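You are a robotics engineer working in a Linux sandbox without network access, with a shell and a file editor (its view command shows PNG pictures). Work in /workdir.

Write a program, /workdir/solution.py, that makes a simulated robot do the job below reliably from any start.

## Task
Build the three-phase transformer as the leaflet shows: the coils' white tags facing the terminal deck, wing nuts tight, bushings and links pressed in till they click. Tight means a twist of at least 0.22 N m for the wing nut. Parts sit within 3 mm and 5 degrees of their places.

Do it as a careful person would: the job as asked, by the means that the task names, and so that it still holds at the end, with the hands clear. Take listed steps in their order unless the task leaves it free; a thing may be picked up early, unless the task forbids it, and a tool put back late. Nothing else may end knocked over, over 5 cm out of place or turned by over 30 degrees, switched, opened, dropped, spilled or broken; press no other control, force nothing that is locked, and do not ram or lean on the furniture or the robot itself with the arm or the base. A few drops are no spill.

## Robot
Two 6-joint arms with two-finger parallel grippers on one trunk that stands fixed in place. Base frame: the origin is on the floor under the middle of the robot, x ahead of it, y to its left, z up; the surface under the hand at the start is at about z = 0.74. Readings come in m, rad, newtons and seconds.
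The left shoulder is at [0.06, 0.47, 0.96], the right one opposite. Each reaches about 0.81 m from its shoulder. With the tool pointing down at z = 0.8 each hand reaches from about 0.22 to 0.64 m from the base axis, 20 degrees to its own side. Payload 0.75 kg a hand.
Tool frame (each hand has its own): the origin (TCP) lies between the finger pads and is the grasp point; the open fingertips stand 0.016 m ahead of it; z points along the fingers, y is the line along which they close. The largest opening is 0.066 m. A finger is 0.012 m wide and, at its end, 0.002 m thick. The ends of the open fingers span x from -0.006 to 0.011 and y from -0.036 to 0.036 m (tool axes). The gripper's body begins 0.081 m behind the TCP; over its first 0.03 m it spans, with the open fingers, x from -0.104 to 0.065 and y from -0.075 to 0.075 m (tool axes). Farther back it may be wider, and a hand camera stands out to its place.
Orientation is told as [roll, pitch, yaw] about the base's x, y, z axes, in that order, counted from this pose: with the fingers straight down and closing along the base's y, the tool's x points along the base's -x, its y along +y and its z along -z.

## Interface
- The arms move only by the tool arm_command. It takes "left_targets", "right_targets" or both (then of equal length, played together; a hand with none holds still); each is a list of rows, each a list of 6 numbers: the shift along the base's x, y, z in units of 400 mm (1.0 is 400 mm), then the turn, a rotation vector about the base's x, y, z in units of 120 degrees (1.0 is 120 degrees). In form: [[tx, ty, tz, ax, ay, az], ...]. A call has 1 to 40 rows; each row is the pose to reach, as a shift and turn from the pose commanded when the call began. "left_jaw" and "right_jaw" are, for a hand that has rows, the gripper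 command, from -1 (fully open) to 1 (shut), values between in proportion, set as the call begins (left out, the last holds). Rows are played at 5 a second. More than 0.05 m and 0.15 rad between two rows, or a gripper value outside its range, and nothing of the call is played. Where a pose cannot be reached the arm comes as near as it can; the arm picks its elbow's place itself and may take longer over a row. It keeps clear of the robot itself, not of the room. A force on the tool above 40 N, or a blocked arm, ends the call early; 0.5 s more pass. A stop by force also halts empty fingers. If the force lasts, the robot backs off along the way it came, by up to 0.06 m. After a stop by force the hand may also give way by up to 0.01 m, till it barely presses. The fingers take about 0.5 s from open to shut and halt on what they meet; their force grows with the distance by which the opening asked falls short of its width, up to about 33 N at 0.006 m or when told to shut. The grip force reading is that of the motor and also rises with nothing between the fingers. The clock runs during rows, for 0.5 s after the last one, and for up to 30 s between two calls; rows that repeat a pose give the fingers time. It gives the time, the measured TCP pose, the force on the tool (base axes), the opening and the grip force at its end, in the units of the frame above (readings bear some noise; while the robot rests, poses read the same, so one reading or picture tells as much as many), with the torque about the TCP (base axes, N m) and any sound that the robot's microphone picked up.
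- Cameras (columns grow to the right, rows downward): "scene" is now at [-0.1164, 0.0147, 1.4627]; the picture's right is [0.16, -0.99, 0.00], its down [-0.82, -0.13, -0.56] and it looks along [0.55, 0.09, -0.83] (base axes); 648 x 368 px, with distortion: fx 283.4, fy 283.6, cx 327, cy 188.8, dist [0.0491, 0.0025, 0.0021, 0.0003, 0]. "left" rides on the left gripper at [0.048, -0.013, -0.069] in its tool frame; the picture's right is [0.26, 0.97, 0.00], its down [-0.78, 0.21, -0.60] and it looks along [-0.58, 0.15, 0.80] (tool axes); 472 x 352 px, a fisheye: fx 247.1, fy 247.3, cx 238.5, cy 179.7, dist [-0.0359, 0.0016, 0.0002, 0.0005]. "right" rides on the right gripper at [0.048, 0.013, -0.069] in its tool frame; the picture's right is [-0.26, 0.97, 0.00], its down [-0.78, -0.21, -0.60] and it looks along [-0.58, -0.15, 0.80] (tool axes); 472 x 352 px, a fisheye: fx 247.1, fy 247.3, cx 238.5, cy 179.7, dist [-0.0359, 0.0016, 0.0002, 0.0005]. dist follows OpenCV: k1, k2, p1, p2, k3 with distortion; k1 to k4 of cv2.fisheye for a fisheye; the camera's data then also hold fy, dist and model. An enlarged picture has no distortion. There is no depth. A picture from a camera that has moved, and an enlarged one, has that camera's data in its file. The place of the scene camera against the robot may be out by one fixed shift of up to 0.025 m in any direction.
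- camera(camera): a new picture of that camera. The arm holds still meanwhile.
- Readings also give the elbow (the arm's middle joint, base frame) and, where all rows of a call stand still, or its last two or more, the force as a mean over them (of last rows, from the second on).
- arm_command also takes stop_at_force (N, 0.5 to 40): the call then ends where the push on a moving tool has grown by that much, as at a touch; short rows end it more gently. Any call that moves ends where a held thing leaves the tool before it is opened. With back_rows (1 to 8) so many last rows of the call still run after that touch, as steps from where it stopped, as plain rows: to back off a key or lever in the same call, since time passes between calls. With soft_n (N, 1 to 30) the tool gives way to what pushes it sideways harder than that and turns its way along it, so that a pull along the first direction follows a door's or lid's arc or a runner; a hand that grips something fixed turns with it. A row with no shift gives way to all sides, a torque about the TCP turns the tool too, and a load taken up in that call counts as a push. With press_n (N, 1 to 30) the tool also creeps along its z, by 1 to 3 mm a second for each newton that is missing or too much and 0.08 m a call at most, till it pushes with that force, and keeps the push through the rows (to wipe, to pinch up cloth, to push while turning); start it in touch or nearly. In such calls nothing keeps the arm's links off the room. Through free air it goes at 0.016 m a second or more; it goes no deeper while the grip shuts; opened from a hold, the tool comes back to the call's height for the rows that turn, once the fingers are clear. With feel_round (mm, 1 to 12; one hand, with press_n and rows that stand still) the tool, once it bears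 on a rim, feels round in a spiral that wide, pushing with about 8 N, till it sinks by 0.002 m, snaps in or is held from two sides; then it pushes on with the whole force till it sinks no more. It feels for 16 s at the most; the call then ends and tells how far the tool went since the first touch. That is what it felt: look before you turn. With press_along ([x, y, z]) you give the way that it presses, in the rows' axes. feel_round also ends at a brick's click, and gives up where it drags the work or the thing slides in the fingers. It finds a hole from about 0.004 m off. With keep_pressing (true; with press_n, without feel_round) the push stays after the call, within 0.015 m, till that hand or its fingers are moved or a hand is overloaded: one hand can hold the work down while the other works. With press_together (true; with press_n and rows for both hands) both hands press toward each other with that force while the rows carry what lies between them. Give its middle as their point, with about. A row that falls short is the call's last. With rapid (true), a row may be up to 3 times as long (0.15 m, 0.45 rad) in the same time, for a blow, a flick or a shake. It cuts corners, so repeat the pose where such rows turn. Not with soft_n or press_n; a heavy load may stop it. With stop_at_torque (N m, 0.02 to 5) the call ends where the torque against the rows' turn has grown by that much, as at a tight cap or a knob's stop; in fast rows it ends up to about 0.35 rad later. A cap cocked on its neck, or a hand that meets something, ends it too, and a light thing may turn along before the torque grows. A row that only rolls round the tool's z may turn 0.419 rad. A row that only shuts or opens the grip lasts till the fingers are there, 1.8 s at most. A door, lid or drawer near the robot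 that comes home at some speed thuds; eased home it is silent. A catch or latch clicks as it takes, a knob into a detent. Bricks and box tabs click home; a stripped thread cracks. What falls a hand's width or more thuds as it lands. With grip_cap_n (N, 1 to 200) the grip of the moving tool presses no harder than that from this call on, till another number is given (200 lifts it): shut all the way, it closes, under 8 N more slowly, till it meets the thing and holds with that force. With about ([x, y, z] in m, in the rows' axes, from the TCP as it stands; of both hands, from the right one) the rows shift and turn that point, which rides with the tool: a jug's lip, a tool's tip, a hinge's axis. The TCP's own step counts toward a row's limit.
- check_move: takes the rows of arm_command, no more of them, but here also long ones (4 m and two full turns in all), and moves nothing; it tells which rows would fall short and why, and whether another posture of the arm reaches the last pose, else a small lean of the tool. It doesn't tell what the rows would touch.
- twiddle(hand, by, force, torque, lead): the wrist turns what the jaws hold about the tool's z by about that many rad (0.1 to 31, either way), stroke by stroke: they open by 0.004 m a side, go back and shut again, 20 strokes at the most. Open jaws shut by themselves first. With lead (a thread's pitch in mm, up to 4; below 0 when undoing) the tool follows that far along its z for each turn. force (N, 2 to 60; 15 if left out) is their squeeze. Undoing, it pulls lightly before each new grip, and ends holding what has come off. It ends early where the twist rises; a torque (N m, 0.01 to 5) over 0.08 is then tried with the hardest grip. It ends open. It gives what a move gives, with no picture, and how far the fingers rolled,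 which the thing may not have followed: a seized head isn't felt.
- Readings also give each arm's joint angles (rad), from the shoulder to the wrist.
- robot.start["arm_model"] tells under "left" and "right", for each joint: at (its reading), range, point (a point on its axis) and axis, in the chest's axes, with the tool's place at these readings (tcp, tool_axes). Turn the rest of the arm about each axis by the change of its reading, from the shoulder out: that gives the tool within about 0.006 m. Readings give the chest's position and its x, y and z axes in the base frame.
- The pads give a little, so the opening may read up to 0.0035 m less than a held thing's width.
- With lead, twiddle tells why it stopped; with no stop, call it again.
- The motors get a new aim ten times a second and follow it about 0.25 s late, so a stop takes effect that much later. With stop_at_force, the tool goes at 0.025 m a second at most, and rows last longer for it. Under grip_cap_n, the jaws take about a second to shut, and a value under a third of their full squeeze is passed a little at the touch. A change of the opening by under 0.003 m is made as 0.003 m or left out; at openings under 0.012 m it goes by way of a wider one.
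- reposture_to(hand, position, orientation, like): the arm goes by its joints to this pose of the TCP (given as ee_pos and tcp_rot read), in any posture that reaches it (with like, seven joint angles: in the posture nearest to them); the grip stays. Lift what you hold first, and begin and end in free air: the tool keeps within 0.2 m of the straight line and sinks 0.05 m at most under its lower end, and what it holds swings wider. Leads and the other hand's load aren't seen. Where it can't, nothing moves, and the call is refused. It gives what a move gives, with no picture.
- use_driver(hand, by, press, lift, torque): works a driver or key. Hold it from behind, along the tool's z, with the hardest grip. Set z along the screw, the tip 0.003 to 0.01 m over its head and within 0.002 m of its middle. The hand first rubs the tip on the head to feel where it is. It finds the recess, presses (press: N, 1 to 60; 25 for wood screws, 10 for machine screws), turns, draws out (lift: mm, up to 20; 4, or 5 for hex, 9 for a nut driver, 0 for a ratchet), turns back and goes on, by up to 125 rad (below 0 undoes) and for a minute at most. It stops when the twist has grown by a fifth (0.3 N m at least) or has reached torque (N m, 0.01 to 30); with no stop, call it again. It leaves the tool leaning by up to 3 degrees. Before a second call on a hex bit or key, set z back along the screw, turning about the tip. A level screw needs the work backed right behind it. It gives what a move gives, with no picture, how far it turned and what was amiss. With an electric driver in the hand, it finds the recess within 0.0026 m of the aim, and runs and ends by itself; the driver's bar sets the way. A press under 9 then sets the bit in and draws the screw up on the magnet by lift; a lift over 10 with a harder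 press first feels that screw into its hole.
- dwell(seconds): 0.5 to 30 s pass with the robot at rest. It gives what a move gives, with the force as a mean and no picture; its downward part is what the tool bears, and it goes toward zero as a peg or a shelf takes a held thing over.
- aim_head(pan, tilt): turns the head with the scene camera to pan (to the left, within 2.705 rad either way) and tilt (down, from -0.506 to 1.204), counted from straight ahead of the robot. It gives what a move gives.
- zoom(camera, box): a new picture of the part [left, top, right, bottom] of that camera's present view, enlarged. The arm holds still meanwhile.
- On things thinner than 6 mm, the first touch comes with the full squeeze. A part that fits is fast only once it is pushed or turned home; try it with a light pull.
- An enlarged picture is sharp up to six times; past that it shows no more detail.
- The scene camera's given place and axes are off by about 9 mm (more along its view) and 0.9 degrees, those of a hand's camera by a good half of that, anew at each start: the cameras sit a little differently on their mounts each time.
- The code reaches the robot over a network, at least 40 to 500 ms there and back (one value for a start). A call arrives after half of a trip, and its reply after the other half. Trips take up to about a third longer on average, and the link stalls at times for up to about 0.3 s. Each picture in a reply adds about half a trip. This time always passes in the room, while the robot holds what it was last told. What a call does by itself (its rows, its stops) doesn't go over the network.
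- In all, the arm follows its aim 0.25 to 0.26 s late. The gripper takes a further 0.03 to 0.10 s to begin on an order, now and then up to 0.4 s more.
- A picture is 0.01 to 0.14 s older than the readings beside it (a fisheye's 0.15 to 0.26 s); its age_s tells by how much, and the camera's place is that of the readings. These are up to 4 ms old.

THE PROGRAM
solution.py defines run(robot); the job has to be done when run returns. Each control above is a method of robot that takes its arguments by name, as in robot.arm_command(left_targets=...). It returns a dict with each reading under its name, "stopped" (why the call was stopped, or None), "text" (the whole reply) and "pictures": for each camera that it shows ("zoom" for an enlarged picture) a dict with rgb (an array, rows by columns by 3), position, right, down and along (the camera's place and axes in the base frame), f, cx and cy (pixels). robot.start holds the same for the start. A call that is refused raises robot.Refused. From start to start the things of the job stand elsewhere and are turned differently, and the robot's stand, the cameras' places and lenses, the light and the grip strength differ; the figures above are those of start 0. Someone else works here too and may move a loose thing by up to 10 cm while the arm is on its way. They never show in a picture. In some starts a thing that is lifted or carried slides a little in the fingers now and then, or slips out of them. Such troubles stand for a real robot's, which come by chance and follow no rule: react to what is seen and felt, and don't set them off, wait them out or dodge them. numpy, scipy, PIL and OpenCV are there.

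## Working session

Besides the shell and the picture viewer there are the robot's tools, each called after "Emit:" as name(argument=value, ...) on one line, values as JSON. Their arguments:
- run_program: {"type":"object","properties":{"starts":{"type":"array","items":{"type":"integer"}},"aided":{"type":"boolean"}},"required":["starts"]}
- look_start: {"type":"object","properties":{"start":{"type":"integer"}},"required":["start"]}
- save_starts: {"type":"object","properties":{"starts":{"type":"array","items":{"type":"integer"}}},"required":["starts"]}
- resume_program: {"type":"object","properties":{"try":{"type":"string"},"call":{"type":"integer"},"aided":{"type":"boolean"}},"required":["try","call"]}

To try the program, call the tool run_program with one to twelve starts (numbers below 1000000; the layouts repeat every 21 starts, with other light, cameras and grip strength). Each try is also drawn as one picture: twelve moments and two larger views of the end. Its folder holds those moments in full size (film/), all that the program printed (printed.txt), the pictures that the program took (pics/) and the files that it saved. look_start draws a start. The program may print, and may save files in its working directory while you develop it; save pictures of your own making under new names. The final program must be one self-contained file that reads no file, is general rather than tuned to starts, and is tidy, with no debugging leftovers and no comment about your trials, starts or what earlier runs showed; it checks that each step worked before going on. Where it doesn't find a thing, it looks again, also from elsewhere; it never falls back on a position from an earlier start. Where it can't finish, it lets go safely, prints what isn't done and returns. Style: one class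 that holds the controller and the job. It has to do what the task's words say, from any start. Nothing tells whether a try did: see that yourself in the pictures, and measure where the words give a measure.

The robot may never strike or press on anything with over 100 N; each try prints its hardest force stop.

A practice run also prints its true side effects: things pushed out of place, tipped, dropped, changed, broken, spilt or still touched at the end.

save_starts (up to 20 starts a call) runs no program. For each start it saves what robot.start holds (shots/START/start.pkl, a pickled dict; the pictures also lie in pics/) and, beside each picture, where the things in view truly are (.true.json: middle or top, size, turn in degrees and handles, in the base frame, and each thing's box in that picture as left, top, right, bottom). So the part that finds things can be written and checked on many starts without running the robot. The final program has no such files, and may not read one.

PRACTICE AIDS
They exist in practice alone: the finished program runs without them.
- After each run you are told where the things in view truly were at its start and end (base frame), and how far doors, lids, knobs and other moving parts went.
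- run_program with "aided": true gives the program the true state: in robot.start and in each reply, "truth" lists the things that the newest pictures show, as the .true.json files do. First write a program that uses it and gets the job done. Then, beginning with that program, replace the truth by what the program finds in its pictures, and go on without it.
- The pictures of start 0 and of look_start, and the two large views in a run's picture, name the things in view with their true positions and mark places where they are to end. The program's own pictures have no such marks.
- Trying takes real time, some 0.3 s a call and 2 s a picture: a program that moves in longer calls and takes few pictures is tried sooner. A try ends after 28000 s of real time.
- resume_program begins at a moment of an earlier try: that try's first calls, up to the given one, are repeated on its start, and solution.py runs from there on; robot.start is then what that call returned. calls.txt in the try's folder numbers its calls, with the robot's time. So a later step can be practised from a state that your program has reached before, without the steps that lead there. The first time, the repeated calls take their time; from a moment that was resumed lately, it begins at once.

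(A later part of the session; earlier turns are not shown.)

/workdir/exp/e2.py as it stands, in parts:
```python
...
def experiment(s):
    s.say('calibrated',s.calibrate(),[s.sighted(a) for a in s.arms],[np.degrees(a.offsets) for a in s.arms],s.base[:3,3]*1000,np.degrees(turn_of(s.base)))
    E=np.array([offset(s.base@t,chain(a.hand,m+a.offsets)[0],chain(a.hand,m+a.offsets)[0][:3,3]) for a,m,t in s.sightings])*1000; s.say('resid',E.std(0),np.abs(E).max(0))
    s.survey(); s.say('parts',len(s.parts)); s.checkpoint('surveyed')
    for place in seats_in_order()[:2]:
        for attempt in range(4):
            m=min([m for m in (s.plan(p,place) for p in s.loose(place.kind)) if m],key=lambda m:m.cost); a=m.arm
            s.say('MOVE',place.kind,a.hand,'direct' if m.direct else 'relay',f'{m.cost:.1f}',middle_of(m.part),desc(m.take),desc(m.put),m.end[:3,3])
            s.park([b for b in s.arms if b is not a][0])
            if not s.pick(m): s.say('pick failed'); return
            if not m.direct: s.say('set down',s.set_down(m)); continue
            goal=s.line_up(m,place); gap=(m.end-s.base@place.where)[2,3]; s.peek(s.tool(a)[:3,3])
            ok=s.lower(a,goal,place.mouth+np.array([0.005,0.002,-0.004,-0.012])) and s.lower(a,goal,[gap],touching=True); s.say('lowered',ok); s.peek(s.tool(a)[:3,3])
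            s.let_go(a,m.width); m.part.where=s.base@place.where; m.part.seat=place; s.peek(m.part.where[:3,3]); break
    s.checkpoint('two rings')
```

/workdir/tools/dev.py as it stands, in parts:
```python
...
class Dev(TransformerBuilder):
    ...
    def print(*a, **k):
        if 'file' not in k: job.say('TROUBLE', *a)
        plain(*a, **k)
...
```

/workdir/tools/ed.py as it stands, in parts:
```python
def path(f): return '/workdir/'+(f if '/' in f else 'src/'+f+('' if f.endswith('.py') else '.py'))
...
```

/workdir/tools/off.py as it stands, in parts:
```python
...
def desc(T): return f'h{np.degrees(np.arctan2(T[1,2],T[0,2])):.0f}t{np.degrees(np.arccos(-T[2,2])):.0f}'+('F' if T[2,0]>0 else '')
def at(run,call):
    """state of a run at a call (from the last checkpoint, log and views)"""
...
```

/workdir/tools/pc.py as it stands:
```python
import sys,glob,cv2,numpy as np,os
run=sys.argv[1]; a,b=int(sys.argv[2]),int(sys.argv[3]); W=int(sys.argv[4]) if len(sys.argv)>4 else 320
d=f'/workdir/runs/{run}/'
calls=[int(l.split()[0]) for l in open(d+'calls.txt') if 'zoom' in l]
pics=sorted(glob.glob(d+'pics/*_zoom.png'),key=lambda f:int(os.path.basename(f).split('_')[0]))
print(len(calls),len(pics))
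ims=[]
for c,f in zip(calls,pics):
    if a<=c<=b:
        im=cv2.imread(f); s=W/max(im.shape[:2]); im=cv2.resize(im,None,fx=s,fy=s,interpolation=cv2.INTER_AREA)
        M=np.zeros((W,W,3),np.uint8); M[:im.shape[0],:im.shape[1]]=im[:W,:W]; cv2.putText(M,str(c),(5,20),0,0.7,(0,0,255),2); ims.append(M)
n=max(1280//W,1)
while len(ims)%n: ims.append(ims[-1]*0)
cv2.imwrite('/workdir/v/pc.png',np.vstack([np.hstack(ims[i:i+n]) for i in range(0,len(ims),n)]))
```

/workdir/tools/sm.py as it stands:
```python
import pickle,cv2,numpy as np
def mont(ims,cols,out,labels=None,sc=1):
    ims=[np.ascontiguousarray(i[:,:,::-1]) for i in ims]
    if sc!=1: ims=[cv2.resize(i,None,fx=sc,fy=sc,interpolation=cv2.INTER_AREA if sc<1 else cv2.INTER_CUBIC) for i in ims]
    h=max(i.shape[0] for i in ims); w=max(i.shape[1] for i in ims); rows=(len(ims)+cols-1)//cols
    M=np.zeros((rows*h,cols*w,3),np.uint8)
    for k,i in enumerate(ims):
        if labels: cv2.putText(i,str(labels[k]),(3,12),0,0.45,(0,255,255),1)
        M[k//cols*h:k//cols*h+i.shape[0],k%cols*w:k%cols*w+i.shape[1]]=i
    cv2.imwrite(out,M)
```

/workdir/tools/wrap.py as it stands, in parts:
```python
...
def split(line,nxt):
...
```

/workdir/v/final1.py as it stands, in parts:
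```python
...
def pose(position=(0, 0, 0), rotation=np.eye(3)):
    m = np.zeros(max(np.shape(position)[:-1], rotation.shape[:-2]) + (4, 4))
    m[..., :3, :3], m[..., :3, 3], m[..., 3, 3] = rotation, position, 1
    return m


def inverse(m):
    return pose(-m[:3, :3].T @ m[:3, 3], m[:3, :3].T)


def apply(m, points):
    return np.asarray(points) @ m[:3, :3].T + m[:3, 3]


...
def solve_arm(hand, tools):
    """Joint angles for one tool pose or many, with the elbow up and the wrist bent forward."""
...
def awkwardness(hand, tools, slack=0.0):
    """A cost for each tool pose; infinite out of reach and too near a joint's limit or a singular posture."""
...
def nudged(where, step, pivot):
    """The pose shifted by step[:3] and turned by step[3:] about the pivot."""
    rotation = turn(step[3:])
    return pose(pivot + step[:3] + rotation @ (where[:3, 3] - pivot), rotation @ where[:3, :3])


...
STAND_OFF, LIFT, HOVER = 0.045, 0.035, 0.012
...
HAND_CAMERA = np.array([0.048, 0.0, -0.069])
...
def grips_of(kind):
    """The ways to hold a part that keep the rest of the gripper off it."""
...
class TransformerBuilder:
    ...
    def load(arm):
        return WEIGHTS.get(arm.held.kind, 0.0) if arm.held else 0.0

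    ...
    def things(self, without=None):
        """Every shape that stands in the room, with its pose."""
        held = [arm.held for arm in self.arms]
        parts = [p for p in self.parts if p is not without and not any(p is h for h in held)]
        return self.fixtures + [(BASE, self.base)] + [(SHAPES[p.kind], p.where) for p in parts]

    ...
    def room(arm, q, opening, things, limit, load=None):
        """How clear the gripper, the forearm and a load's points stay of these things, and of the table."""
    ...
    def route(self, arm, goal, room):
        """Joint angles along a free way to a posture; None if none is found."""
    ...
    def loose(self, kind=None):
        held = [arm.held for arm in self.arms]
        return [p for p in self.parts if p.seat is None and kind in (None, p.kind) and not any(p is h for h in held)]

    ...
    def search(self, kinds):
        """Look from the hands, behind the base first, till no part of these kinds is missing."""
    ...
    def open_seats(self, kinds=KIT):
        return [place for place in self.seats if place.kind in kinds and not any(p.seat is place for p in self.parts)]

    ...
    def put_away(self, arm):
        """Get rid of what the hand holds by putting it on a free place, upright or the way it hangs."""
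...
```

View /workdir/v/pc.png

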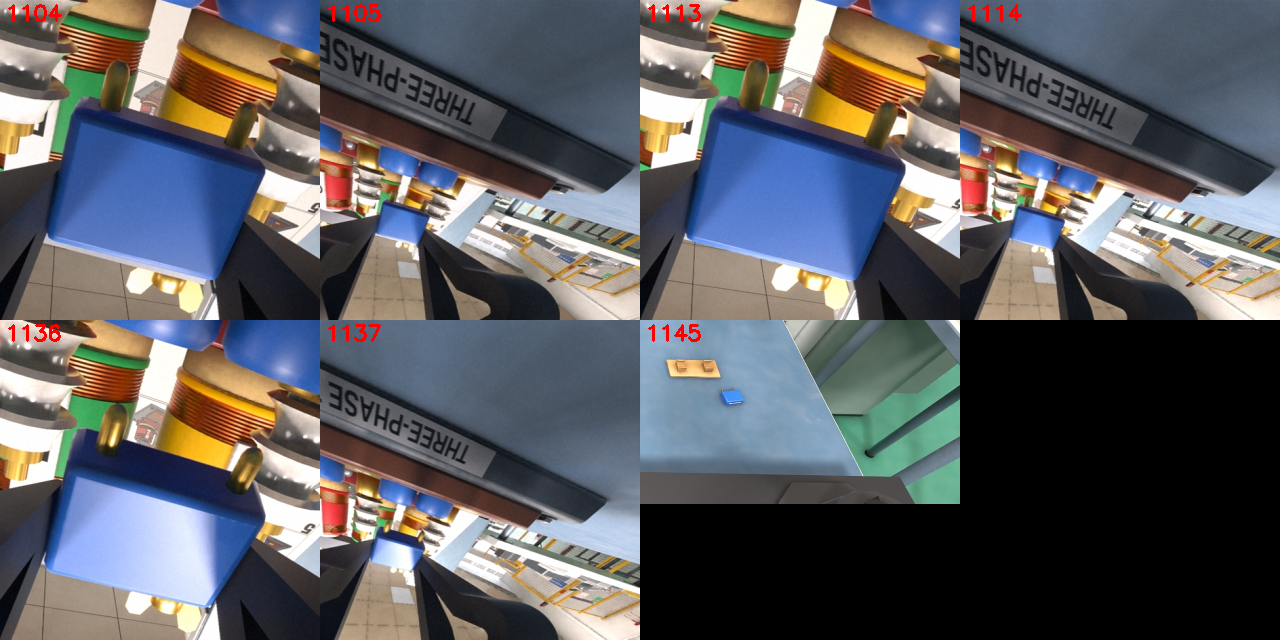

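```bash
cd /workdir; cat > tools/pj.py <<'E'
import sys,glob,json,numpy as np,os
run=sys.argv[1]; a,b=int(sys.argv[2]),int(sys.argv[3])
d=f'/workdir/runs/{run}/'
calls=[int(l.split()[0]) for l in open(d+'calls.txt') if 'zoom' in l]
pics=sorted(glob.glob(d+'pics/*_zoom.json'),key=lambda f:int(os.path.basename(f).split('_')[0]))
for c,f in zip(calls,pics):
    if a<=c<=b:
        j=json.load(open(f)); print(c,os.path.basename(f),np.round(j['position'],3),np.round(j['along'],2))
E
python tools/pj.py 049_start184 1020 1146; ls runs/049_start184/pics | grep png | sort -n | awk -F_ '$1>1400 && $1<1440' | tr '\n' ' '; python tools/pc.py 049_start184 1030 1094 213
```

```text
1022 1083_zoom.json [ 0.38  -0.012  0.787] [0.92 0.1  0.38]
1023 1084_zoom.json [ 0.38  -0.012  0.788] [0.92 0.11 0.38]
1041 1102_zoom.json [ 0.381 -0.01   0.786] [0.92 0.11 0.39]
1042 1103_zoom.json [ 0.381 -0.01   0.786] [0.92 0.11 0.39]
1051 1112_zoom.json [ 0.389 -0.013  0.769] [0.82 0.12 0.56]
1052 1113_zoom.json [ 0.389 -0.013  0.77 ] [0.82 0.12 0.56]
1062 1123_zoom.json [ 0.391 -0.011  0.77 ] [0.82 0.1  0.56]
1063 1124_zoom.json [ 0.391 -0.011  0.77 ] [0.82 0.1  0.56]
1073 1135_zoom.json [ 0.391 -0.012  0.769] [0.82 0.11 0.56]
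1074 1136_zoom.json [ 0.391 -0.012  0.769] [0.82 0.11 0.56]
1084 1146_zoom.json [ 0.391 -0.009  0.771] [0.82 0.11 0.56]
1085 1147_zoom.json [ 0.391 -0.009  0.771] [0.82 0.11 0.56]
1093 1155_zoom.json [ 0.39  -0.014  0.771] [0.82 0.11 0.56]
1094 1156_zoom.json [ 0.39  -0.014  0.771] [0.82 0.11 0.56]
1104 1166_zoom.json [ 0.392 -0.01   0.771] [0.82 0.11 0.56]
1105 1167_zoom.json [ 0.392 -0.01   0.771] [0.82 0.11 0.56]
1113 1175_zoom.json [ 0.391 -0.012  0.771] [0.82 0.11 0.57]
1114 1176_zoom.json [ 0.391 -0.012  0.771] [0.82 0.11 0.56]
1136 1198_zoom.json [ 0.388 -0.014  0.768] [0.82 0.13 0.55]
1137 1199_zoom.json [ 0.388 -0.014  0.768] [0.82 0.13 0.55]
1145 1207_zoom.json [-0.108 -0.     1.47 ] [ 0.62 -0.   -0.78]
1146 1208_zoom.json [-0.108 -0.     1.47 ] [ 0.62 -0.   -0.78]
1404_zoom.png 1408_zoom.png 1412_zoom.png 1415_zoom.png 1418_zoom.png 1421_zoom.png 1425_zoom.png 1429_zoom.png 1432_zoom.png 1435_zoom.png 1439_zoom.png 613 613
```

View /workdir/v/pc.png

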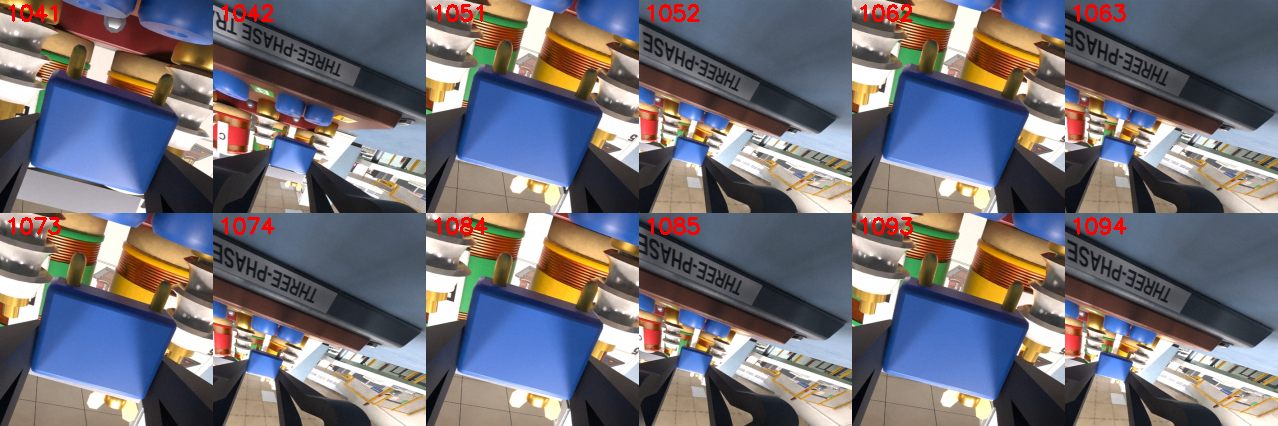

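```bash
cd /workdir; cat src/grips.py; sed -n 1,150p src/planning.py
```

```text
# ---------------------------------------------------------------- grips and seats

WIDEST = 0.066
HAND_CAMERA = np.array([0.048, 0.0, -0.069])


def pinches(width, point, depth, yaws=(0,), cost=0.0):
    """Tool poses in a part's frame that close on it across the yaw, with the pads that deep over the point (mm)."""
    pad = pose(np.array([-2.5, 0, -depth]) * MM)
    return [(pose(np.array(point) * MM, aimed(yaw, tilt)) @ pad, width * MM, cost)
            for yaw in yaws for tilt in np.radians(np.arange(-175, 180, 10))]


RAKE_GRIPS = [grip for grip in pinches(23.4, (0, 0, 5), 11, cost=3.0) if 0.7 < grip[0][2, 2] < 0.85]
GULLET = np.array(list(product((-0.01, 0.0, 0.01), (-0.008, 0.0, 0.008), np.arange(-0.08, 0.0, 0.008))))
RAKE_HOLDS, RAKE_TIP = [inverse(tool) for tool, _, _ in RAKE_GRIPS[1:]], 0.053 * Z


@cache
def grips_of(kind):
    """The ways to hold a part that keep the rest of the gripper off it."""
    quarter, all_round = (np.pi / 2,), np.arange(24) * np.pi / 12
    found = {"ring": lambda: pinches(56, (0, 0, 9), 11),
             "inner": lambda: pinches(39, (0, 0, 54), 10) + pinches(39, (0, 0, 32), 9, cost=0.3),
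             "yoke": lambda: pinches(24, (0, 0, 13), 9),
             "nut": lambda: pinches(36, (0, 0, 15), 12, quarter),
             "bushing": lambda: pinches(25.6, (0, 0, 27), 11) + RAKE_GRIPS,
             "link": lambda: pinches(36, (0, 0, 16), 13, quarter)}.get(
        kind, lambda: pinches(58, (0, 0, 47), 11, all_round))()
    usable = []
    for tool, width, cost in found:
        points, margins = gripper_skin("right", int(min(width / MM + 8, 66)))
        if clearance(apply(tool, points), margins, [(SHAPES[kind], pose())]) > 0:
            overhead = max(1 - np.linalg.norm(apply(tool, HAND_CAMERA)[:2]) / 0.04, 0)
            usable.append((tool, width, cost + overhead * (kind in ("nut", "bushing", "link"))))
    tools, widths, costs = map(np.array, zip(*usable))
    return SimpleNamespace(tools=tools, widths=widths, costs=costs)


@cache
def hooks_of(kind):
    """Tool poses in a hollow part's frame that put both fingertips, or the upper one, down its bore."""
    found, top = [], SHAPES[kind].corners[:, 2].max()
    hands = [(0, 8, 0), (np.pi, 8, 0)] + [(side * np.pi / 2, opening, side * (opening / 2 + 1))
                                          for side in (1, -1) for opening in (32, 40, 50)]
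    for tilt, (roll, opening, tip), ahead in product(np.radians(np.arange(0, 70, 5)), hands, (-10, -5, 0, 7, 14)):
        points, margins = gripper_skin("right", opening)
        for depth in (14, 10, 7, 4):
            tool = (pose((ahead * MM, 0, top - depth * MM), aimed(0, tilt) @ spin(2, roll))
                    @ pose(np.array([-2.5, -tip, -16]) * MM))
            if clearance(apply(tool, points), margins, [(SHAPES[kind], pose())]) > 0.0002:
                found.append((tool, opening * MM, 0.15 * (14 - depth)))
                break
    tools, widths, costs = map(np.array, zip(*found))
    return SimpleNamespace(tools=tools, widths=widths, costs=costs)


@cache
def skin_of(kind, spacing=0.008):
    return skin(SHAPES[kind].solids, spacing)


def open_topped(part):
    return part.kind in WALLS and abs(part.where[2, 2]) > 0.9


def rough_pinches(tools, part, span, weight):
    """Centre these tool poses on what lies within span; returns them, the widths and how unsure each hold is."""
    middle, points = middle_of(part), apply(part.where, skin_of(part.kind, 0.0015 + 0.025 * SHAPES[part.kind].reach))
    points = points[np.linalg.norm((points - middle)[:, :2], axis=1) < 0.045]
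    local = (points - tools[:, None, :3, 3]).astype(np.float32) @ tools[:, :3, :3].astype(np.float32)
    back = 0.016 - local[..., 2]
    inside = np.minimum(back, 0.005 + 0.3 * back - np.abs(local[..., 0] - 0.0025))
    inside[(back > 0.036) | (np.abs(local[..., 1]) > span)] = -1
    reaches, slopes, touches = [], [], []
    for side in (1, -1):
        rim, pad, core = (np.where(inside > margin, side * local[..., 1] - 0.095 * back, -1)
                          for margin in (-0.0015, 0.0, 0.003))
        near = pad > pad.max(1, keepdims=True) - 0.0007
        reaches.append(pad.max(1))
        slopes.append((rim.max(1) - core.max(1)) / 0.0045)
        touches.append((local * near[..., None]).sum(1) / near.sum(1, keepdims=True))
    widths, slope = reaches[0] + reaches[1], np.maximum(*slopes)
    skew = np.linalg.norm((touches[0] - touches[1])[:, ::2], axis=1) / np.maximum(widths, 0.005)
    held = (tools @ pose((touches[0] + touches[1]) / 2))[:, :3, 3]
    lever = np.linalg.norm((held - middle)[:, :2], axis=1) * weight
    widest = min(0.028 if part.kind == "bushing" else 0.0595, 1.5 * span)
    sound = (widths > 0.005) & (widths < widest) & (slope < 0.7) & (skew < 1.1) & (lever < 0.06)
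    return (tools @ pose(np.outer(reaches[0] - reaches[1], Y) / 2), widths,
            np.where(sound, 2 * sum(slopes) + 2 * skew + 25 * lever, np.inf))


def seat(kind, x, y, z, entry, yaw=None, releases=((0, 0),)):
    """A part's place on the base and the height of what it is threaded over (mm).

    It may be let go in any of the listed ways: so many mm short of its place and leaning by so many degrees.
    """
    where = pose(np.array([x, y, z]) * MM, spin(2, yaw or 0.0))
    ways = [SimpleNamespace(where=nudged(where, np.radians([0, 0, 0, 0, -lean, 0]), apply(where, 0.003 * Z)),
                            gap=gap * MM, lean=lean, cost=0.06 * gap + 0.4 * lean + 3 * (lean > 0))
            for gap, lean in releases]
    mouth = z + 64 if kind in COILS else LIMB_TOP if kind in ("ring", "inner") else entry
    return SimpleNamespace(kind=kind, where=where, rise=(entry - z) * MM, mouth=(mouth - z) * MM, releases=ways,
                           copies=np.array(ROUND) if yaw is None else KIT[kind].copies,
                           fast=kind not in ("nut", "bushing", "link"))


def seats_in_order():
    limbs = [(0, LIMB_TOP), (PITCH, STUD_TOP), (-PITCH, STUD_TOP)]
    slides = [(gap, 0) for gap in (0, 15, 30, 45, 60)]
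    return ([seat("ring", 0, y, LIMB_FOOT, top, None, slides) for y, top in limbs]
            + [seat("inner", 0, y, LIMB_FOOT + 11, top, None, slides[:4]) for y, top in limbs]
            + [seat(kind, 0, y, LIMB_FOOT + 11, top, np.pi, slides[:4]) for kind, (y, top) in zip(COILS, limbs)]
            + [seat("yoke", 0, 0, LIMB_TOP, STUD_TOP, np.pi / 2, [(0, 0), (19, 5), (22, 10), (24, 15), (25, 20)])]
            + [seat("nut", 0, y, LIMB_TOP + 21, STUD_TOP) for y in (PITCH, -PITCH)]
            + [seat("bushing", PIN_X, y, DECK, PIN_TOP) for y in (0, PITCH, -PITCH)]
            + [seat("link", SOCKET_X, y, SOCKET_TOP, SOCKET_TOP + 8.3, np.pi / 2) for y in (34, -34)])
    # ------------------------------------------------------------ planning

    def open_seats(self, kinds=KIT):
        return [place for place in self.seats if place.kind in kinds and not any(p.seat is place for p in self.parts)]

    def station(self, kind, where, rise=LIFT, copies=None, release=None):
        """What every grip of each arm costs in reach, with such a part at this pose and raised by so much."""
        tools = where @ (KIT[kind].copies if copies is None else copies)[:, None] @ grips_of(kind).tools
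        costs = np.array([awkwardness(hand, tools) + awkwardness(hand, pose(rise * Z) @ tools) for hand in SIDE]) / 2
        burdens = np.array([burden(arm, kind, tools) for arm in self.arms])
        costs += 0.3 * burdens if release or rise < HOVER else np.where(burdens < LIFTABLE, burdens, np.inf)
        costs = np.where(tools[..., 2, 2] < -0.2, costs + (release.cost if release else 0), np.inf)
        return SimpleNamespace(where=where, rise=rise, release=release, tools=tools, costs=costs, least=costs.min(1),
                               checked=set())

    def seat_stations(self, place):
        return [self.station(place.kind, pose(way.gap * Z) @ self.base @ way.where, place.rise + HOVER - way.gap,
                             place.copies, way) for way in place.releases]

    def threaded(self, part):
        """Whether the part is on its limb, stud or pin already, and turned about right."""
        if part.perch is None:
            return False
        error = inverse(self.base @ part.perch.where) @ part.where
        return error[2, 3] < part.perch.mouth - 0.002 and (part.kind not in COILS or error[0, 0] > 0.85)

    def lift_for(self, part):
        """How far the part has to rise before it can be moved on."""
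        if part.perch is None:
            return LIFT
        return max((self.base @ part.perch.where - part.where)[2, 3] + part.perch.rise, 0) + HOVER

    def crowding(self, arm, things, tool, width, rise=LIFT):
        """The cost of how near the hand comes to things as it closes in, lets go or lifts there."""
        least = 0.007
        stops = [(tool @ pose(-back * Z), min(width + 0.008, WIDEST)) for back in (0, 0.02, STAND_OFF)]
        stops += [(pose(height * Z) @ tool, width) for height in np.linspace(0, rise, int(rise / 0.025) + 2)[1:]]
        for stop, opening in stops:
            least, above = self.room(arm, solve_arm(arm.hand, stop), opening, things, least)
            if least < 0 or above < -0.0005 or np.isinf(awkwardness(arm.hand, stop, 0.05)):
                return np.inf
        return 2.5 * (1 - least / 0.007) ** 2

    def cheapest(self, part, ways):
        """The first move of the cheapest of these chains of stations, or None."""
        grips, things = grips_of(part.kind), self.things(part)
        extra = grips.costs + self.doubts[part.kind]
        while True:
            legs = [[a.least + b.least + extra for a, b in zip(way, way[1:])] for way in ways]
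            totals = [sum(leg.min() + RELAY_COST for leg in way) for way in legs]
            ways = [way for way, total in zip(ways, totals) if total < np.inf]
            if not ways:
                return None
            legs = [leg for leg, total in zip(legs, totals) if total < np.inf]
            best = int(np.argmin([total for total in totals if total < np.inf]))
            chosen, settled = [], True
            for i, leg in enumerate(legs[best]):
                side, grip = np.unravel_index(np.argmin(leg), leg.shape)
                for place in ways[best][i:i + 2]:
                    copy = np.argmin(place.costs[side, :, grip])
                    arm, tool, width = self.arms[side], place.tools[copy, grip], grips.widths[grip]
                    chosen.append((arm, tool, grip))
                    if (side, copy, grip) not in place.checked:
                        place.checked.add((side, copy, grip))
                        place.costs[side, copy, grip] += self.crowding(arm, things, tool, width, place.rise)
                        place.least[side, grip], settled = place.costs[side, :, grip].min(), False
            if settled:
                (arm, take, grip), end = chosen[0], ways[best][1]
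                return SimpleNamespace(cost=min(totals), part=part, arm=arm, take=take, put=chosen[1][1], grip=grip,
                                       width=grips.widths[grip], aside=0.0, end=end.where, release=end.release,
                                       stroke=None)

    def table_room(self, part, ends, things):
        """How far the part would lie from these things and from the table's edge, at each of many poses."""
        free = self.top.copy()
        for body, where in things:
            cv2.fillConvexPoly(free, cv2.convexHull(cells_of(apply(where, body.corners))[:, ::-1]), 0)
        cells = cells_of(skin_of(part.kind, 0.012) @ np.swapaxes(ends[..., :3, :3], -1, -2) + ends[..., None, :3, 3])
        return cv2.distanceTransform(free, cv2.DIST_L2, 3)[cells[..., 0], cells[..., 1]].min(-1) * CELL

    def landings(self, part, lie, yaws, effort=lambda ends: 0.0):
        """Some poses, unlike each other, in which the part has room to lie this way on the table, and their costs."""
        grid = np.array(list(product(np.arange(0.28, 0.57, 0.02), np.arange(-0.56, 0.57, 0.02), yaws)))
        centred = pose(-apply(lie, SHAPES[part.kind].middle) * [1, 1, 0]) @ grounded(part.kind, lie)
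        ends = pose(grid * [1, 1, 0], spin(2, grid[:, 2])) @ centred
        room = self.table_room(part, ends, self.things(part) + self.reserved + self.shunned)
        costs = 25 * np.maximum(0.07 - room, 0) + np.abs(grid[:, :2] - (0.4, 0)).sum(1) + effort(ends)
        costs[(room < 0.012) | (np.linalg.norm(grid[:, :2] - middle_of(part)[:2], axis=1) < 0.04)] = np.inf
        found = []
        while len(found) < min(6 * len(yaws), 72) and costs.min() < np.inf:
            best = np.argmin(costs)
            found.append((costs[best], ends[best]))
            apart = grid - grid[best]
            costs[(np.linalg.norm(apart[:, :2], axis=1) < 0.1) & (np.abs(wrap(apart[:, 2])) < 0.4)] = np.inf
        return found

    def plan(self, part, goals):
        """How to bring the part to one of these stations or, by way of the table, nearer; None if there is no way."""
        start = self.station(part.kind, part.where, 0.001 if self.threaded(part) else self.lift_for(part))
        direct = self.cheapest(part, [(start, goal) for goal in goals])
        if self.threaded(part) or direct and direct.cost < 2 * RELAY_COST:
            return direct
        relays, upended = [], part.kind in COILS and part.where[2, 2] < -0.5
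        for up in [-X] if upended else KIT[part.kind].ups:
            if upended or up[2] > 0.9 or ((part.where @ KIT[part.kind].copies)[:, 2, :3] @ up).max() > 0.9:
                yaws = np.arange(0, 2 * np.pi / (len(KIT[part.kind].copies) if up[2] > 0.9 else 1) - 0.01, np.pi / 6)
                relays += [self.station(part.kind, end)
                           for _, end in self.landings(part, resting(part.kind, up, Z, 0.0), yaws)]
        if upended:
            return self.cheapest(part, list(product([start], relays)))
        return self.cheapest(part, [(start, goal) for goal in goals] + list(product([start], relays, goals)))

    def rough_offers(self, arm, part, by_wall, towed=False):
        """Many tool poses of any slant that pinch the part, or a hollow part's wall: cost, pose and width of each.

        A part that is only to be towed may be pinched far from its middle, but has to be pinched squarely.
        """
        top, count, tools = apply(part.where, SHAPES[part.kind].corners)[:, 2].max(), 40000, np.zeros((0, 4, 4))
        for _ in range(25):
            yaw, roll, tilt = self.random.uniform((-np.pi, -0.6, -1.3), (np.pi, 0.6, 1.3), (count, 3)).T
            axes = spin(2, yaw) @ spin(0, roll) @ spin(1, tilt) @ DOWN
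            pads = middle_of(part) + self.random.uniform(-0.012, 0.012, (count, 3))
            pads += part.where[:3, 2] * self.random.uniform(-0.024, 0.024, (count, 1)) * towed
            pads += axes[:, :, 1] * self.random.choice((-1, 1), (count, 1)) * by_wall * WALLS.get(part.kind, 0)
            pads[:, 2] = self.random.uniform(max(top - 0.02, TABLE + 0.003), top, count)
            drawn = pose(pads - axes @ (0.0025, 0, 0.01), axes)
            tools = np.concatenate([tools, drawn[np.isfinite(awkwardness(arm.hand, drawn))]])
            if len(tools) > 6000:
                break
        offers = []
        for batch in np.split(tools, np.arange(500, len(tools), 500)):
            weight = 0.3 if towed else WEIGHTS.get(part.kind, 0.5)
            batch, widths, costs = rough_pinches(batch, part, 0.014 if by_wall else 1, weight)
            costs[towed & (costs > 1.5)] = np.inf
            costs += (awkwardness(arm.hand, batch) + awkwardness(arm.hand, pose(LIFT * Z) @ batch)) / 2 + by_wall
            loads = burden(arm, part.kind, batch) * (not towed)
            costs += np.where(loads < (1 if part.kind == "yoke" else 2.5), 0.5 * loads, np.inf)
            offers += [offer for offer in zip(costs, batch, widths) if offer[0] < np.inf]
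        return sorted(offers, key=lambda offer: offer[0])

    def rough_grip(self, part, things):
        """The best grip that can take the part from among these things, or None; closing may drag the part aside."""
        best, itself = SimpleNamespace(cost=np.inf), [(SHAPES[part.kind], part.where)]
        for by_wall, arm in product((False, True)[:1 + open_topped(part)], self.arms):
            offers = self.rough_offers(arm, part, by_wall) if best.cost > 3 * by_wall else []
            for (cost, tool, width), aside in product(offers, ASIDES):
                cost, tool, span = cost + 60 * abs(aside), tool @ pose(aside * Y), width + 2 * abs(aside)
                if cost >= best.cost or span > 0.0595:
                    continue
                touch = -min(self.room(arm, solve_arm(arm.hand, tool), min(span + 0.008, WIDEST), itself, 0.001))
```

```bash
cd /workdir; python tools/pj.py 049_start184 975 1022;  awk '{d=$2-p; p=$2; printf "%s:%.1f%s ", $1,d,substr($4,1,1)} END{print ""}' runs/049_start184/calls.txt | tr ' ' '\n' | awk -F: '$1>985 && $1<1053' | tr '\n' ' ' | fold -w 220; echo; sed -n 150,215p src/planning.py; grep -h "MOVE link.* seat" runs/04[468]_start*/say.txt | awk '{print $6, $(NF-7), $(NF-8), $(NF-6)}' | grep -o "h-\?[0-9]*t[0-9]*F\?" | head -0; grep -h "MOVE link.* seat" runs/04[468]_start*/say.txt | sed -E 's/.*MOVE link (\w+).* h-?[0-9]+t[0-9]+F? h-?[0-9]+(t[0-9]+F?) .*/\1 \2/' | sort | uniq -c
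```

```text
976 1036_zoom.json [-0.108 -0.     1.47 ] [ 0.62 -0.   -0.78]
979 1039_zoom.json [ 0.535 -0.187  0.89 ] [-0.12 -0.09 -0.99]
981 1041_zoom.json [ 0.544 -0.192  0.867] [-0.13 -0.09 -0.99]
985 1045_zoom.json [ 0.556 -0.194  0.885] [-0.11 -0.09 -0.99]
989 1049_zoom.json [ 0.409 -0.056  0.797] [ 0.91 -0.39  0.16]
990 1050_zoom.json [ 0.409 -0.056  0.797] [ 0.91 -0.39  0.16]
1009 1070_zoom.json [-0.108 -0.     1.47 ] [ 0.62 -0.   -0.78]
1012 1073_zoom.json [ 0.426 -0.021  0.881] [-0.24  0.32 -0.92]
1014 1075_zoom.json [ 0.431 -0.023  0.858] [-0.23  0.3  -0.93]
1019 1080_zoom.json [ 0.434 -0.024  0.87 ] [-0.22  0.32 -0.92]
1022 1083_zoom.json [ 0.38  -0.012  0.787] [0.92 0.1  0.38]
986:9.6a 987:2.9a 988:1.3a 989:0.2z 990:0.7z 991:1.2a 992:1.1a 993:1.1a 994:1.5a 995:1.4a 996:1.2a 997:0.9a 998:1.1a 999:1.3a 1000:1.3a 1001:1.4a 1002:1.3a 1003:0.9a 1004:0.9a 1005:1.3a 1006:2.1a 1007:8.8a 1008:1.5a 1009
:0.3z 1010:1.7a 1011:7.9a 1012:0.3z 1013:2.1a 1014:0.1z 1015:2.4a 1016:1.1a 1017:1.3a 1018:1.9a 1019:0.2z 1020:7.6a 1021:1.1a 1022:0.3z 1023:0.4z 1024:1.4a 1025:1.1a 1026:1.1a 1027:1.5a 1028:1.4a 1029:1.3a 1030:1.3a 1031
:1.3a 1032:1.3a 1033:1.3a 1034:1.3a 1035:1.3a 1036:0.9a 1037:1.0a 1038:1.5a 1039:1.1a 1040:1.2a 1041:0.2z 1042:0.5z 1043:1.9a 1044:1.1a 1045:1.5a 1046:1.2a 1047:1.3a 1048:0.9a 1049:0.9a 1050:1.3a 1051:0.3z 1052:0.6z 
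                touch = -min(self.room(arm, solve_arm(arm.hand, tool), min(span + 0.008, WIDEST), itself, 0.001))
                if touch < (0.0035 if by_wall else 0.0005):
                    cost += 500 * max(touch, 0) + self.crowding(arm, things, tool, span)
                    if cost < best.cost:
                        best = SimpleNamespace(cost=cost, part=part, arm=arm, take=tool, grip=None, width=width,
                                               aside=aside, release=None, stroke=None)
        return best if best.cost < np.inf else None

    def choose_spot(self, move, lie):
        """Complete a move that ends on the table, with the part lying this way; None if there is no room.

        Where the shoulder cannot raise the part, the move is kept short and left to the other joints.
        """
        part, arm, things = move.part, move.arm, self.things(move.part)
        hold = inverse(part.where) @ move.take @ pose(-move.aside * Y)
        shoulder = solve_arm(arm.hand, move.take)[1] if burden(arm, part.kind, move.take) >= 1 else -np.inf

        def effort(ends):
            puts = ends @ hold
            costs = (awkwardness(arm.hand, puts) + awkwardness(arm.hand, pose(LIFT * Z) @ puts)) / 2
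            costs += burden(arm, part.kind, puts) + 10 * np.abs(ends - part.where)[:, 1, 3] * np.isfinite(shoulder)
            return np.where(solve_arm(arm.hand, puts)[:, 1] > shoulder, costs, np.inf)

        goals = np.min([goal.least for goal in self.seat_stations(self.open_seats([part.kind])[0])], 0)
        offers, least = [], np.inf
        for cost, end in self.landings(part, lie, np.arange(24) * np.pi / 12, effort):
            onward = self.station(part.kind, end).least
            offers.append((cost + min((onward + goals).min(), 2 * RELAY_COST + onward.min(), 4 * RELAY_COST), end))
        for cost, end in sorted(offers, key=lambda offer: offer[0]):
            if cost < least:
                cost += self.crowding(arm, things, pose(0.001 * Z) @ end @ hold, move.width)
                if cost < least:
                    least, move.end, move.put = cost, end, end @ hold
        return move if least < np.inf else None

    def pressing_offers(self, arm, part):
        """Many tool poses that set both fingertips on the part's flat top: cost, pose and opening of each."""
        body, middle, count = SHAPES[part.kind], middle_of(part), 60000
        corners = apply(part.where, body.corners)
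        spots = self.random.uniform(corners.min(0), corners.max(0), (count, 3))
        spots[:, 2] = corners[:, 2].max()
        yaw, tilt, openings = self.random.uniform((-np.pi, -1.2, 0.004), (np.pi, 1.2, 0.045), (count, 3)).T
        axes = aimed(yaw, tilt)
        edges = np.where(tilt[:, None] > 0, (0.0075, 0, 0.016), (-0.0025, 0, 0.016))
        tools = pose(spots + 0.002 * Z - np.einsum("nij,nj->ni", axes, edges), axes)
        costs = awkwardness(arm.hand, tools) + 40 * np.linalg.norm((spots - middle)[:, :2], axis=1) - 15 * openings
        costs += 8 * np.maximum(np.abs(tilt) - 0.7, 0) + 2
        good, margin = np.nonzero(np.isfinite(costs))[0], 0.007 if part.kind == "yoke" else 0.003
        for side, probe in product((-0.5, 0.5), (X, -X, Y, -Y)):
            tips = spots[good] + side * openings[good, None] * axes[good, :, 1] + margin * probe - 0.0015 * Z
            good = good[hidden(middle + 5 * Z, tips, body, part.where, 0.0)]
        return zip(costs[good], tools[good], openings[good])

    @staticmethod
    def hooking_offers(arm, part):
        """Tool poses that put the fingertips into an upright coil: cost, pose and opening of each."""
        if part.kind == "ring" or not open_topped(part):
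            return []
        hooks, turns = hooks_of(part.kind), np.arange(72) * np.pi / 36
        tools = pose(middle_of(part) - SHAPES[part.kind].middle[2] * Z, spin(2, turns))[:, None] @ hooks.tools
        costs = awkwardness(arm.hand, tools) + hooks.costs + 3 * (part.kind == "inner")
        return zip(costs.ravel(), tools.reshape(-1, 4, 4), np.tile(hooks.widths, len(turns)))

    def towing_offers(self, arm, part):
        """Tool poses that grip a coil in any way, or the yoke anywhere along it: cost, pose and width of each."""
        if part.kind != "yoke" or abs(part.where[2, 2]) < 0.9:
      1 left t45
      3 left t55
      6 left t55F
      1 left t75
     20 right t55
      8 right t55F
      5 right t65
      9 right t75
```

```bash
cd /workdir; cat > tools/s48.py <<'E'
import glob,re,numpy as np,collections,sys
kind=sys.argv[1]; R=collections.defaultdict(list)
for d in sorted(glob.glob('/workdir/runs/03[3689]_start*/')+glob.glob('/workdir/runs/04[468]_start*/')+glob.glob('/workdir/runs/05?_start*/')):
    try: L=open(d+'say.txt').read().split('\n')
    except: continue
    cur=None
    for l in L:
        if 'MOVE' in l or 'INSPECT' in l or 'TROUBLE' in l:
            if cur: R[cur['t']].append(f"{cur['n']}{'!' if 'TROUBLE' in l else ''}(c{cur['c']}"+(f",p{cur['p']:.0f}" if cur['p']>4 else '')+')'); cur=None
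        m=re.search(rf'MOVE {kind} (\w+) seat \S+ \S+ (\S+) .* h-?\d+t\d+F? h-?\d+(t\d+F?) ',l)
        if m: cur=dict(t=m.group(3),n=0,p=0,k=0,c=m.group(2))
        if cur and ']    seat ' in l: cur['n']+=1
        if cur and ']    load ' in l and cur['n']: cur['p']+=abs(float(l.split('[')[-1].strip('] ').split()[1]))
for t in sorted(R): print(t,' '.join(R[t]))
E
python tools/s48.py link; echo; python tools/s48.py bushing | cut -c1-600
```

```text
t45 1(c2.7)
t55 1(c2.8) 2(c2.7,p6) 1(c2.8) 1(c2.7) 1(c2.8) 9!(c2.7) 1(c2.7) 1(c2.8) 1(c2.7) 1(c2.7) 1(c2.8) 1(c2.7) 9!(c2.8) 1(c2.8) 1(c2.7) 1(c2.7) 4(c2.8) 1(c2.7) 1(c2.7) 1(c2.7) 1(c2.9) 1(c2.7) 1(c2.7) 1(c2.7) 1(c2.7) 3!(c2.7) 1(c2.8) 1(c2.7) 1(c2.8) 2(c2.7,p33) 1(c2.8) 1(c2.7) 1(c3.3) 2(c2.7) 1(c2.7) 2(c2.7) 1(c2.7) 1(c2.8) 1(c2.7) 1(c2.8) 2(c2.8) 1(c2.8) 1(c2.8) 2(c2.7) 1(c2.7) 2(c2.7) 2(c2.7) 1(c2.7) 1(c2.7)
t55F 2(c2.7) 1(c2.7) 2(c2.7) 1(c2.8) 1(c2.7) 1(c2.8) 1(c2.8) 2(c2.8) 1(c2.8) 4(c2.8) 3(c2.7) 1(c2.7) 1(c2.7) 1(c2.7) 1(c2.8) 1(c2.8) 3(c2.7) 2(c2.8) 1(c2.8) 1(c2.7) 1(c2.7) 1(c2.7) 1(c2.7) 1(c2.7) 1(c3.4) 1(c2.7) 1(c2.7) 2(c3.2) 1(c2.7)
t65 1(c2.9) 1(c2.8) 1(c2.9) 1(c2.9) 1(c2.8) 1(c3.5) 4(c2.8) 3(c3.3)
t75 11!(c2.8,p17) 1(c3.4) 1(c3.2) 1(c3.2) 1(c3.0) 2(c3.2) 4(c3.0) 9!(c3.5) 1(c3.1) 1(c2.8) 1(c2.9) 1(c2.9) 2(c3.3) 9!(c3.2,p6) 1(c3.0) 2(c3.1) 3(c2.8) 2(c2.9) 1(c3.3) 1(c3.3) 9(c3.2)

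t25 1(c2.5) 0(c2.5) 1(c2.5) 0(c2.5) 1(c2.5) 1(c2.5) 1(c2.5) 0(c2.5)
t35F 1(c4.8)
t45 2(c2.6) 1(c2.6) 1(c2.6) 1(c2.7) 1(c2.6) 1(c2.6) 1(c2.6) 1(c2.6) 1(c2.9) 1(c2.6) 1(c2.6) 1(c2.6)
t55 3(c2.7) 1(c2.6) 3(c2.7) 1(c2.6) 1(c2.7) 1(c2.7) 5(c2.7) 1(c2.6) 5(c2.7) 1(c2.6) 3(c2.7) 3(c2.6) 1(c2.7) 1(c2.6) 1(c2.6) 3(c2.7,p5) 2(c2.7) 1(c2.7) 1(c2.8) 2(c2.6) 1(c2.7) 1(c2.7) 1(c2.7) 3(c2.7) 1(c2.7) 1(c2.6) 2(c2.7) 1(c2.6) 1(c2.6) 1(c2.7) 1(c2.8) 1(c2.6) 9!(c2.7) 1(c2.6) 2(c2.7) 1(c2.6) 2(c2.7) 0!(c2.6) 1(c2.6) 3(c2.7) 1(c2.6) 1(c2.7) 1(c2.7) 1(c2.7) 1(c2.6) 0!(c2.7) 1(c2.7) 1(c2.7) 3(c2.6) 1(c2.7) 9!(c2.8) 3(c2.7) 1(c2.6) 1(c2.7) 1(c2.8) 3(c2.6) 1(c2.7) 1(c2.6) 1(c2.7) 1(c2.7) 3(c2.7) 1(c2.6) 1(c2.7) 1(c2.8) 3(c2.6) 5(c2.7) 2(c2.7) 3(c2.7) 1(c2.7) 1(c2.6) 6(c2.7) 1(c2.6) 1(c2.7) 1(c2.
t55F 5(c2.7) 1(c2.7) 1(c2.7) 1(c2.7) 1(c3.0) 2(c2.7) 1(c2.7) 1(c2.7) 3(c2.8) 1(c2.6) 1(c2.7) 1(c3.6) 1(c3.5) 3(c2.7) 2(c2.7) 2(c2.7) 3(c3.1) 0!(c2.7) 1(c2.7) 6(c2.6) 6(c2.7) 1(c3.6) 1(c3.4) 3(c2.7) 1(c3.5) 6(c2.7) 3(c2.7) 1(c2.7) 1(c2.6) 1(c2.7)
t65 4(c2.8) 1(c2.7) 4(c2.8) 5(c2.8) 1(c2.7) 0!(c2.8) 1(c2.7) 1(c2.7) 1(c4.4) 9!(c2.7) 1(c2.8) 1(c2.8) 1(c2.7) 0!(c2.7) 2(c4.3) 0!(c2.7) 1(c2.8) 1(c2.9) 1(c2.7)
t75 1(c2.9) 1(c2.8) 8(c2.9,p9) 2(c2.9) 1(c2.8) 4(c2.9) 3(c2.9) 5(c2.8) 1(c2.8) 5(c2.8) 1(c2.8) 1(c2.9) 5(c4.0) 0!(c2.8) 1(c2.8) 4(c2.9) 3(c2.8) 1(c2.8) 1(c2.8) 0!(c3.2) 1(c4.8) 3(c2.8)
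```

```bash
cd /workdir/tools; ls ../runs/048_start141/ | grep ckpt | sort -t_ -k2 -n | tail -3; grep -h "MOVE link" ../runs/048_start141/say.txt; cat > s49.py <<'E'
from off import *
import glob
d='/workdir/runs/048_start141/'; n=sorted(int(f.split('_')[-1][:-4]) for f in glob.glob(d+'ckpt_*'))[-2]
G=grips_of('link')
for i,t in enumerate(G.tools):
    if t[2,2]<-0.2: print(i,desc(t),(apply(t,HAND_CAMERA)*1000).round(),G.costs[i].round(2),end=' | ')
print()
for pitch in (0,12,25,37,45):
    s=at('048_start141',n); place=s.open_seats(['link'])[0]; arm=[a for a in s.arms if a.hand=='left'][0]
    shift=pose((0,-0.030-s.base[1,3],0)); s.base=shift@s.base
    for p in s.parts:
        if p.seat: p.where=shift@p.where
    home=s.base@place.where
    tools=[home@c@t for c in place.copies for t in G.tools]; tool=[t for t in tools if desc(t) in('h0t75','h-0t75')][0]
    tool=nudged(tool,np.radians([0,0,0,0,-pitch,0]),apply(home,0.016*Z))
    arm.held=s.loose('link')[0]; arm.grip=inverse(tool)@home; arm.opening=arm.hold=0.035
    print(pitch,desc(tool),'room at home',np.round(s.room(arm,solve_arm('left',tool),0.035,s.things(),0.01),4),'awk',awkwardness('left',tool))
    tool=pose(0.02*Z)@tool; arm.motors=solve_arm('left',tool)-arm.offsets
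    s.set_down=lambda m: print('   set down',desc(m.put),m.end[:3,3].round(3),m.end[2,:3].round(2),'route',s.route(arm,solve_arm('left',pose(LIFT*Z)@m.put),0.004) is not None)
    try: s.put_away(arm)
    except RuntimeError as e: print('   ',e)
E
time python s49.py
```

```text
ckpt_1356.pkl
ckpt_1389.pkl
ckpt_1405.pkl
[1340 v301 2326s] MOVE link right relay 5.2 [ 397. -123.  748.] h43t4 h30t5 [332.  -5. 747.] w36 a0 M8.6/12.2
[1356 v306 2351s] MOVE link left seat d0 L0 2.7 [340.  -0. 748.] h-151t37 h1t55F [473. -44. 772.] w36 a0 M10.1/12.2
[1389 v312 2414s] MOVE link right relay 5.3 [ 367. -384.  747.] h-172t5F h90t5F [ 360. -209.  747.] w36 a0 M5.9/12.2
[1405 v317 2438s] MOVE link right seat d0 L0 2.8 [ 359. -200.  747.] h-91t34F h1t55 [ 474. -112.  772.] w36 a0 M8.6/12.2
10 h-90t75F [ 0. 67. 81.] 0.0 | 11 h-90t65F [ 0. 55. 92.] 0.0 | 12 h-90t55F [  0.  41. 100.] 0.0 | 13 h-90t45F [  0.  26. 106.] 0.35 | 14 h-90t35F [  0.  10. 109.] 0.76 | 15 h-90t25F [ -0.  -7. 110.] 0.84 | 16 h-90t15F [ -0. -23. 107.] 0.43 | 17 h-90t5F [ -0. -38. 102.] 0.05 | 18 h90t5 [ -0. -52.  94.] 0.0 | 19 h90t15 [ -0. -65.  83.] 0.0 | 20 h90t25 [ -0. -76.  71.] 0.0 | 21 h90t35 [ -0. -84.  57.] 0.0 | 22 h90t45 [ -0. -90.  42.] 0.0 | 23 h90t55 [ -0. -93.  26.] 0.0 | 24 h90t65 [ -0. -94.   9.] 0.0 | 25 h90t75 [ -0. -91.  -7.] 0.0 | Traceback (most recent call last):
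  File "/workdir/tools/s49.py", line 14, in <module>
    tools=[home@c@t for c in place.copies for t in G.tools]; tool=[t for t in tools if desc(t) in('h0t75','h-0t75')][0]
                                                                  ~~~~~~~~~~~~~~~~~~~~~~~~~~~~~~~~~~~~~~~~~~~~~~~~~~^^^
IndexError: list index out of range

real	0m0.649s
user	0m0.710s
sys	0m0.073s
```

```bash
cd /workdir/tools; sed -i "s/if desc(t) in('h0t75','h-0t75')/if desc(t).endswith('t75') and t[0,2]>0/" s49.py; time python s49.py | tail -n +2
```

```text
0 h1t75 room at home [0.009 0.004] awk inf
   set down h0t15F [0.369 0.    0.747] [0. 1. 0.] route True
12 h1t87 room at home [-0.016 -0.016] awk inf
   set down h0t3F [0.369 0.    0.747] [0. 1. 0.] route True
25 h1t100 room at home [-0.035 -0.035] awk inf
   set down h180t10 [0.369 0.    0.747] [0. 1. 0.] route True
37 h1t112 room at home [-0.055 -0.055] awk inf
   set down h-45t22 [0.334 0.006 0.747] [0. 1. 0.] route True
45 h1t120 room at home [-0.075 -0.075] awk inf
   set down h-30t30 [ 0.332 -0.015  0.747] [0. 1. 0.] route True
real	0m2.327s
user	0m2.269s
sys	0m0.239s
```

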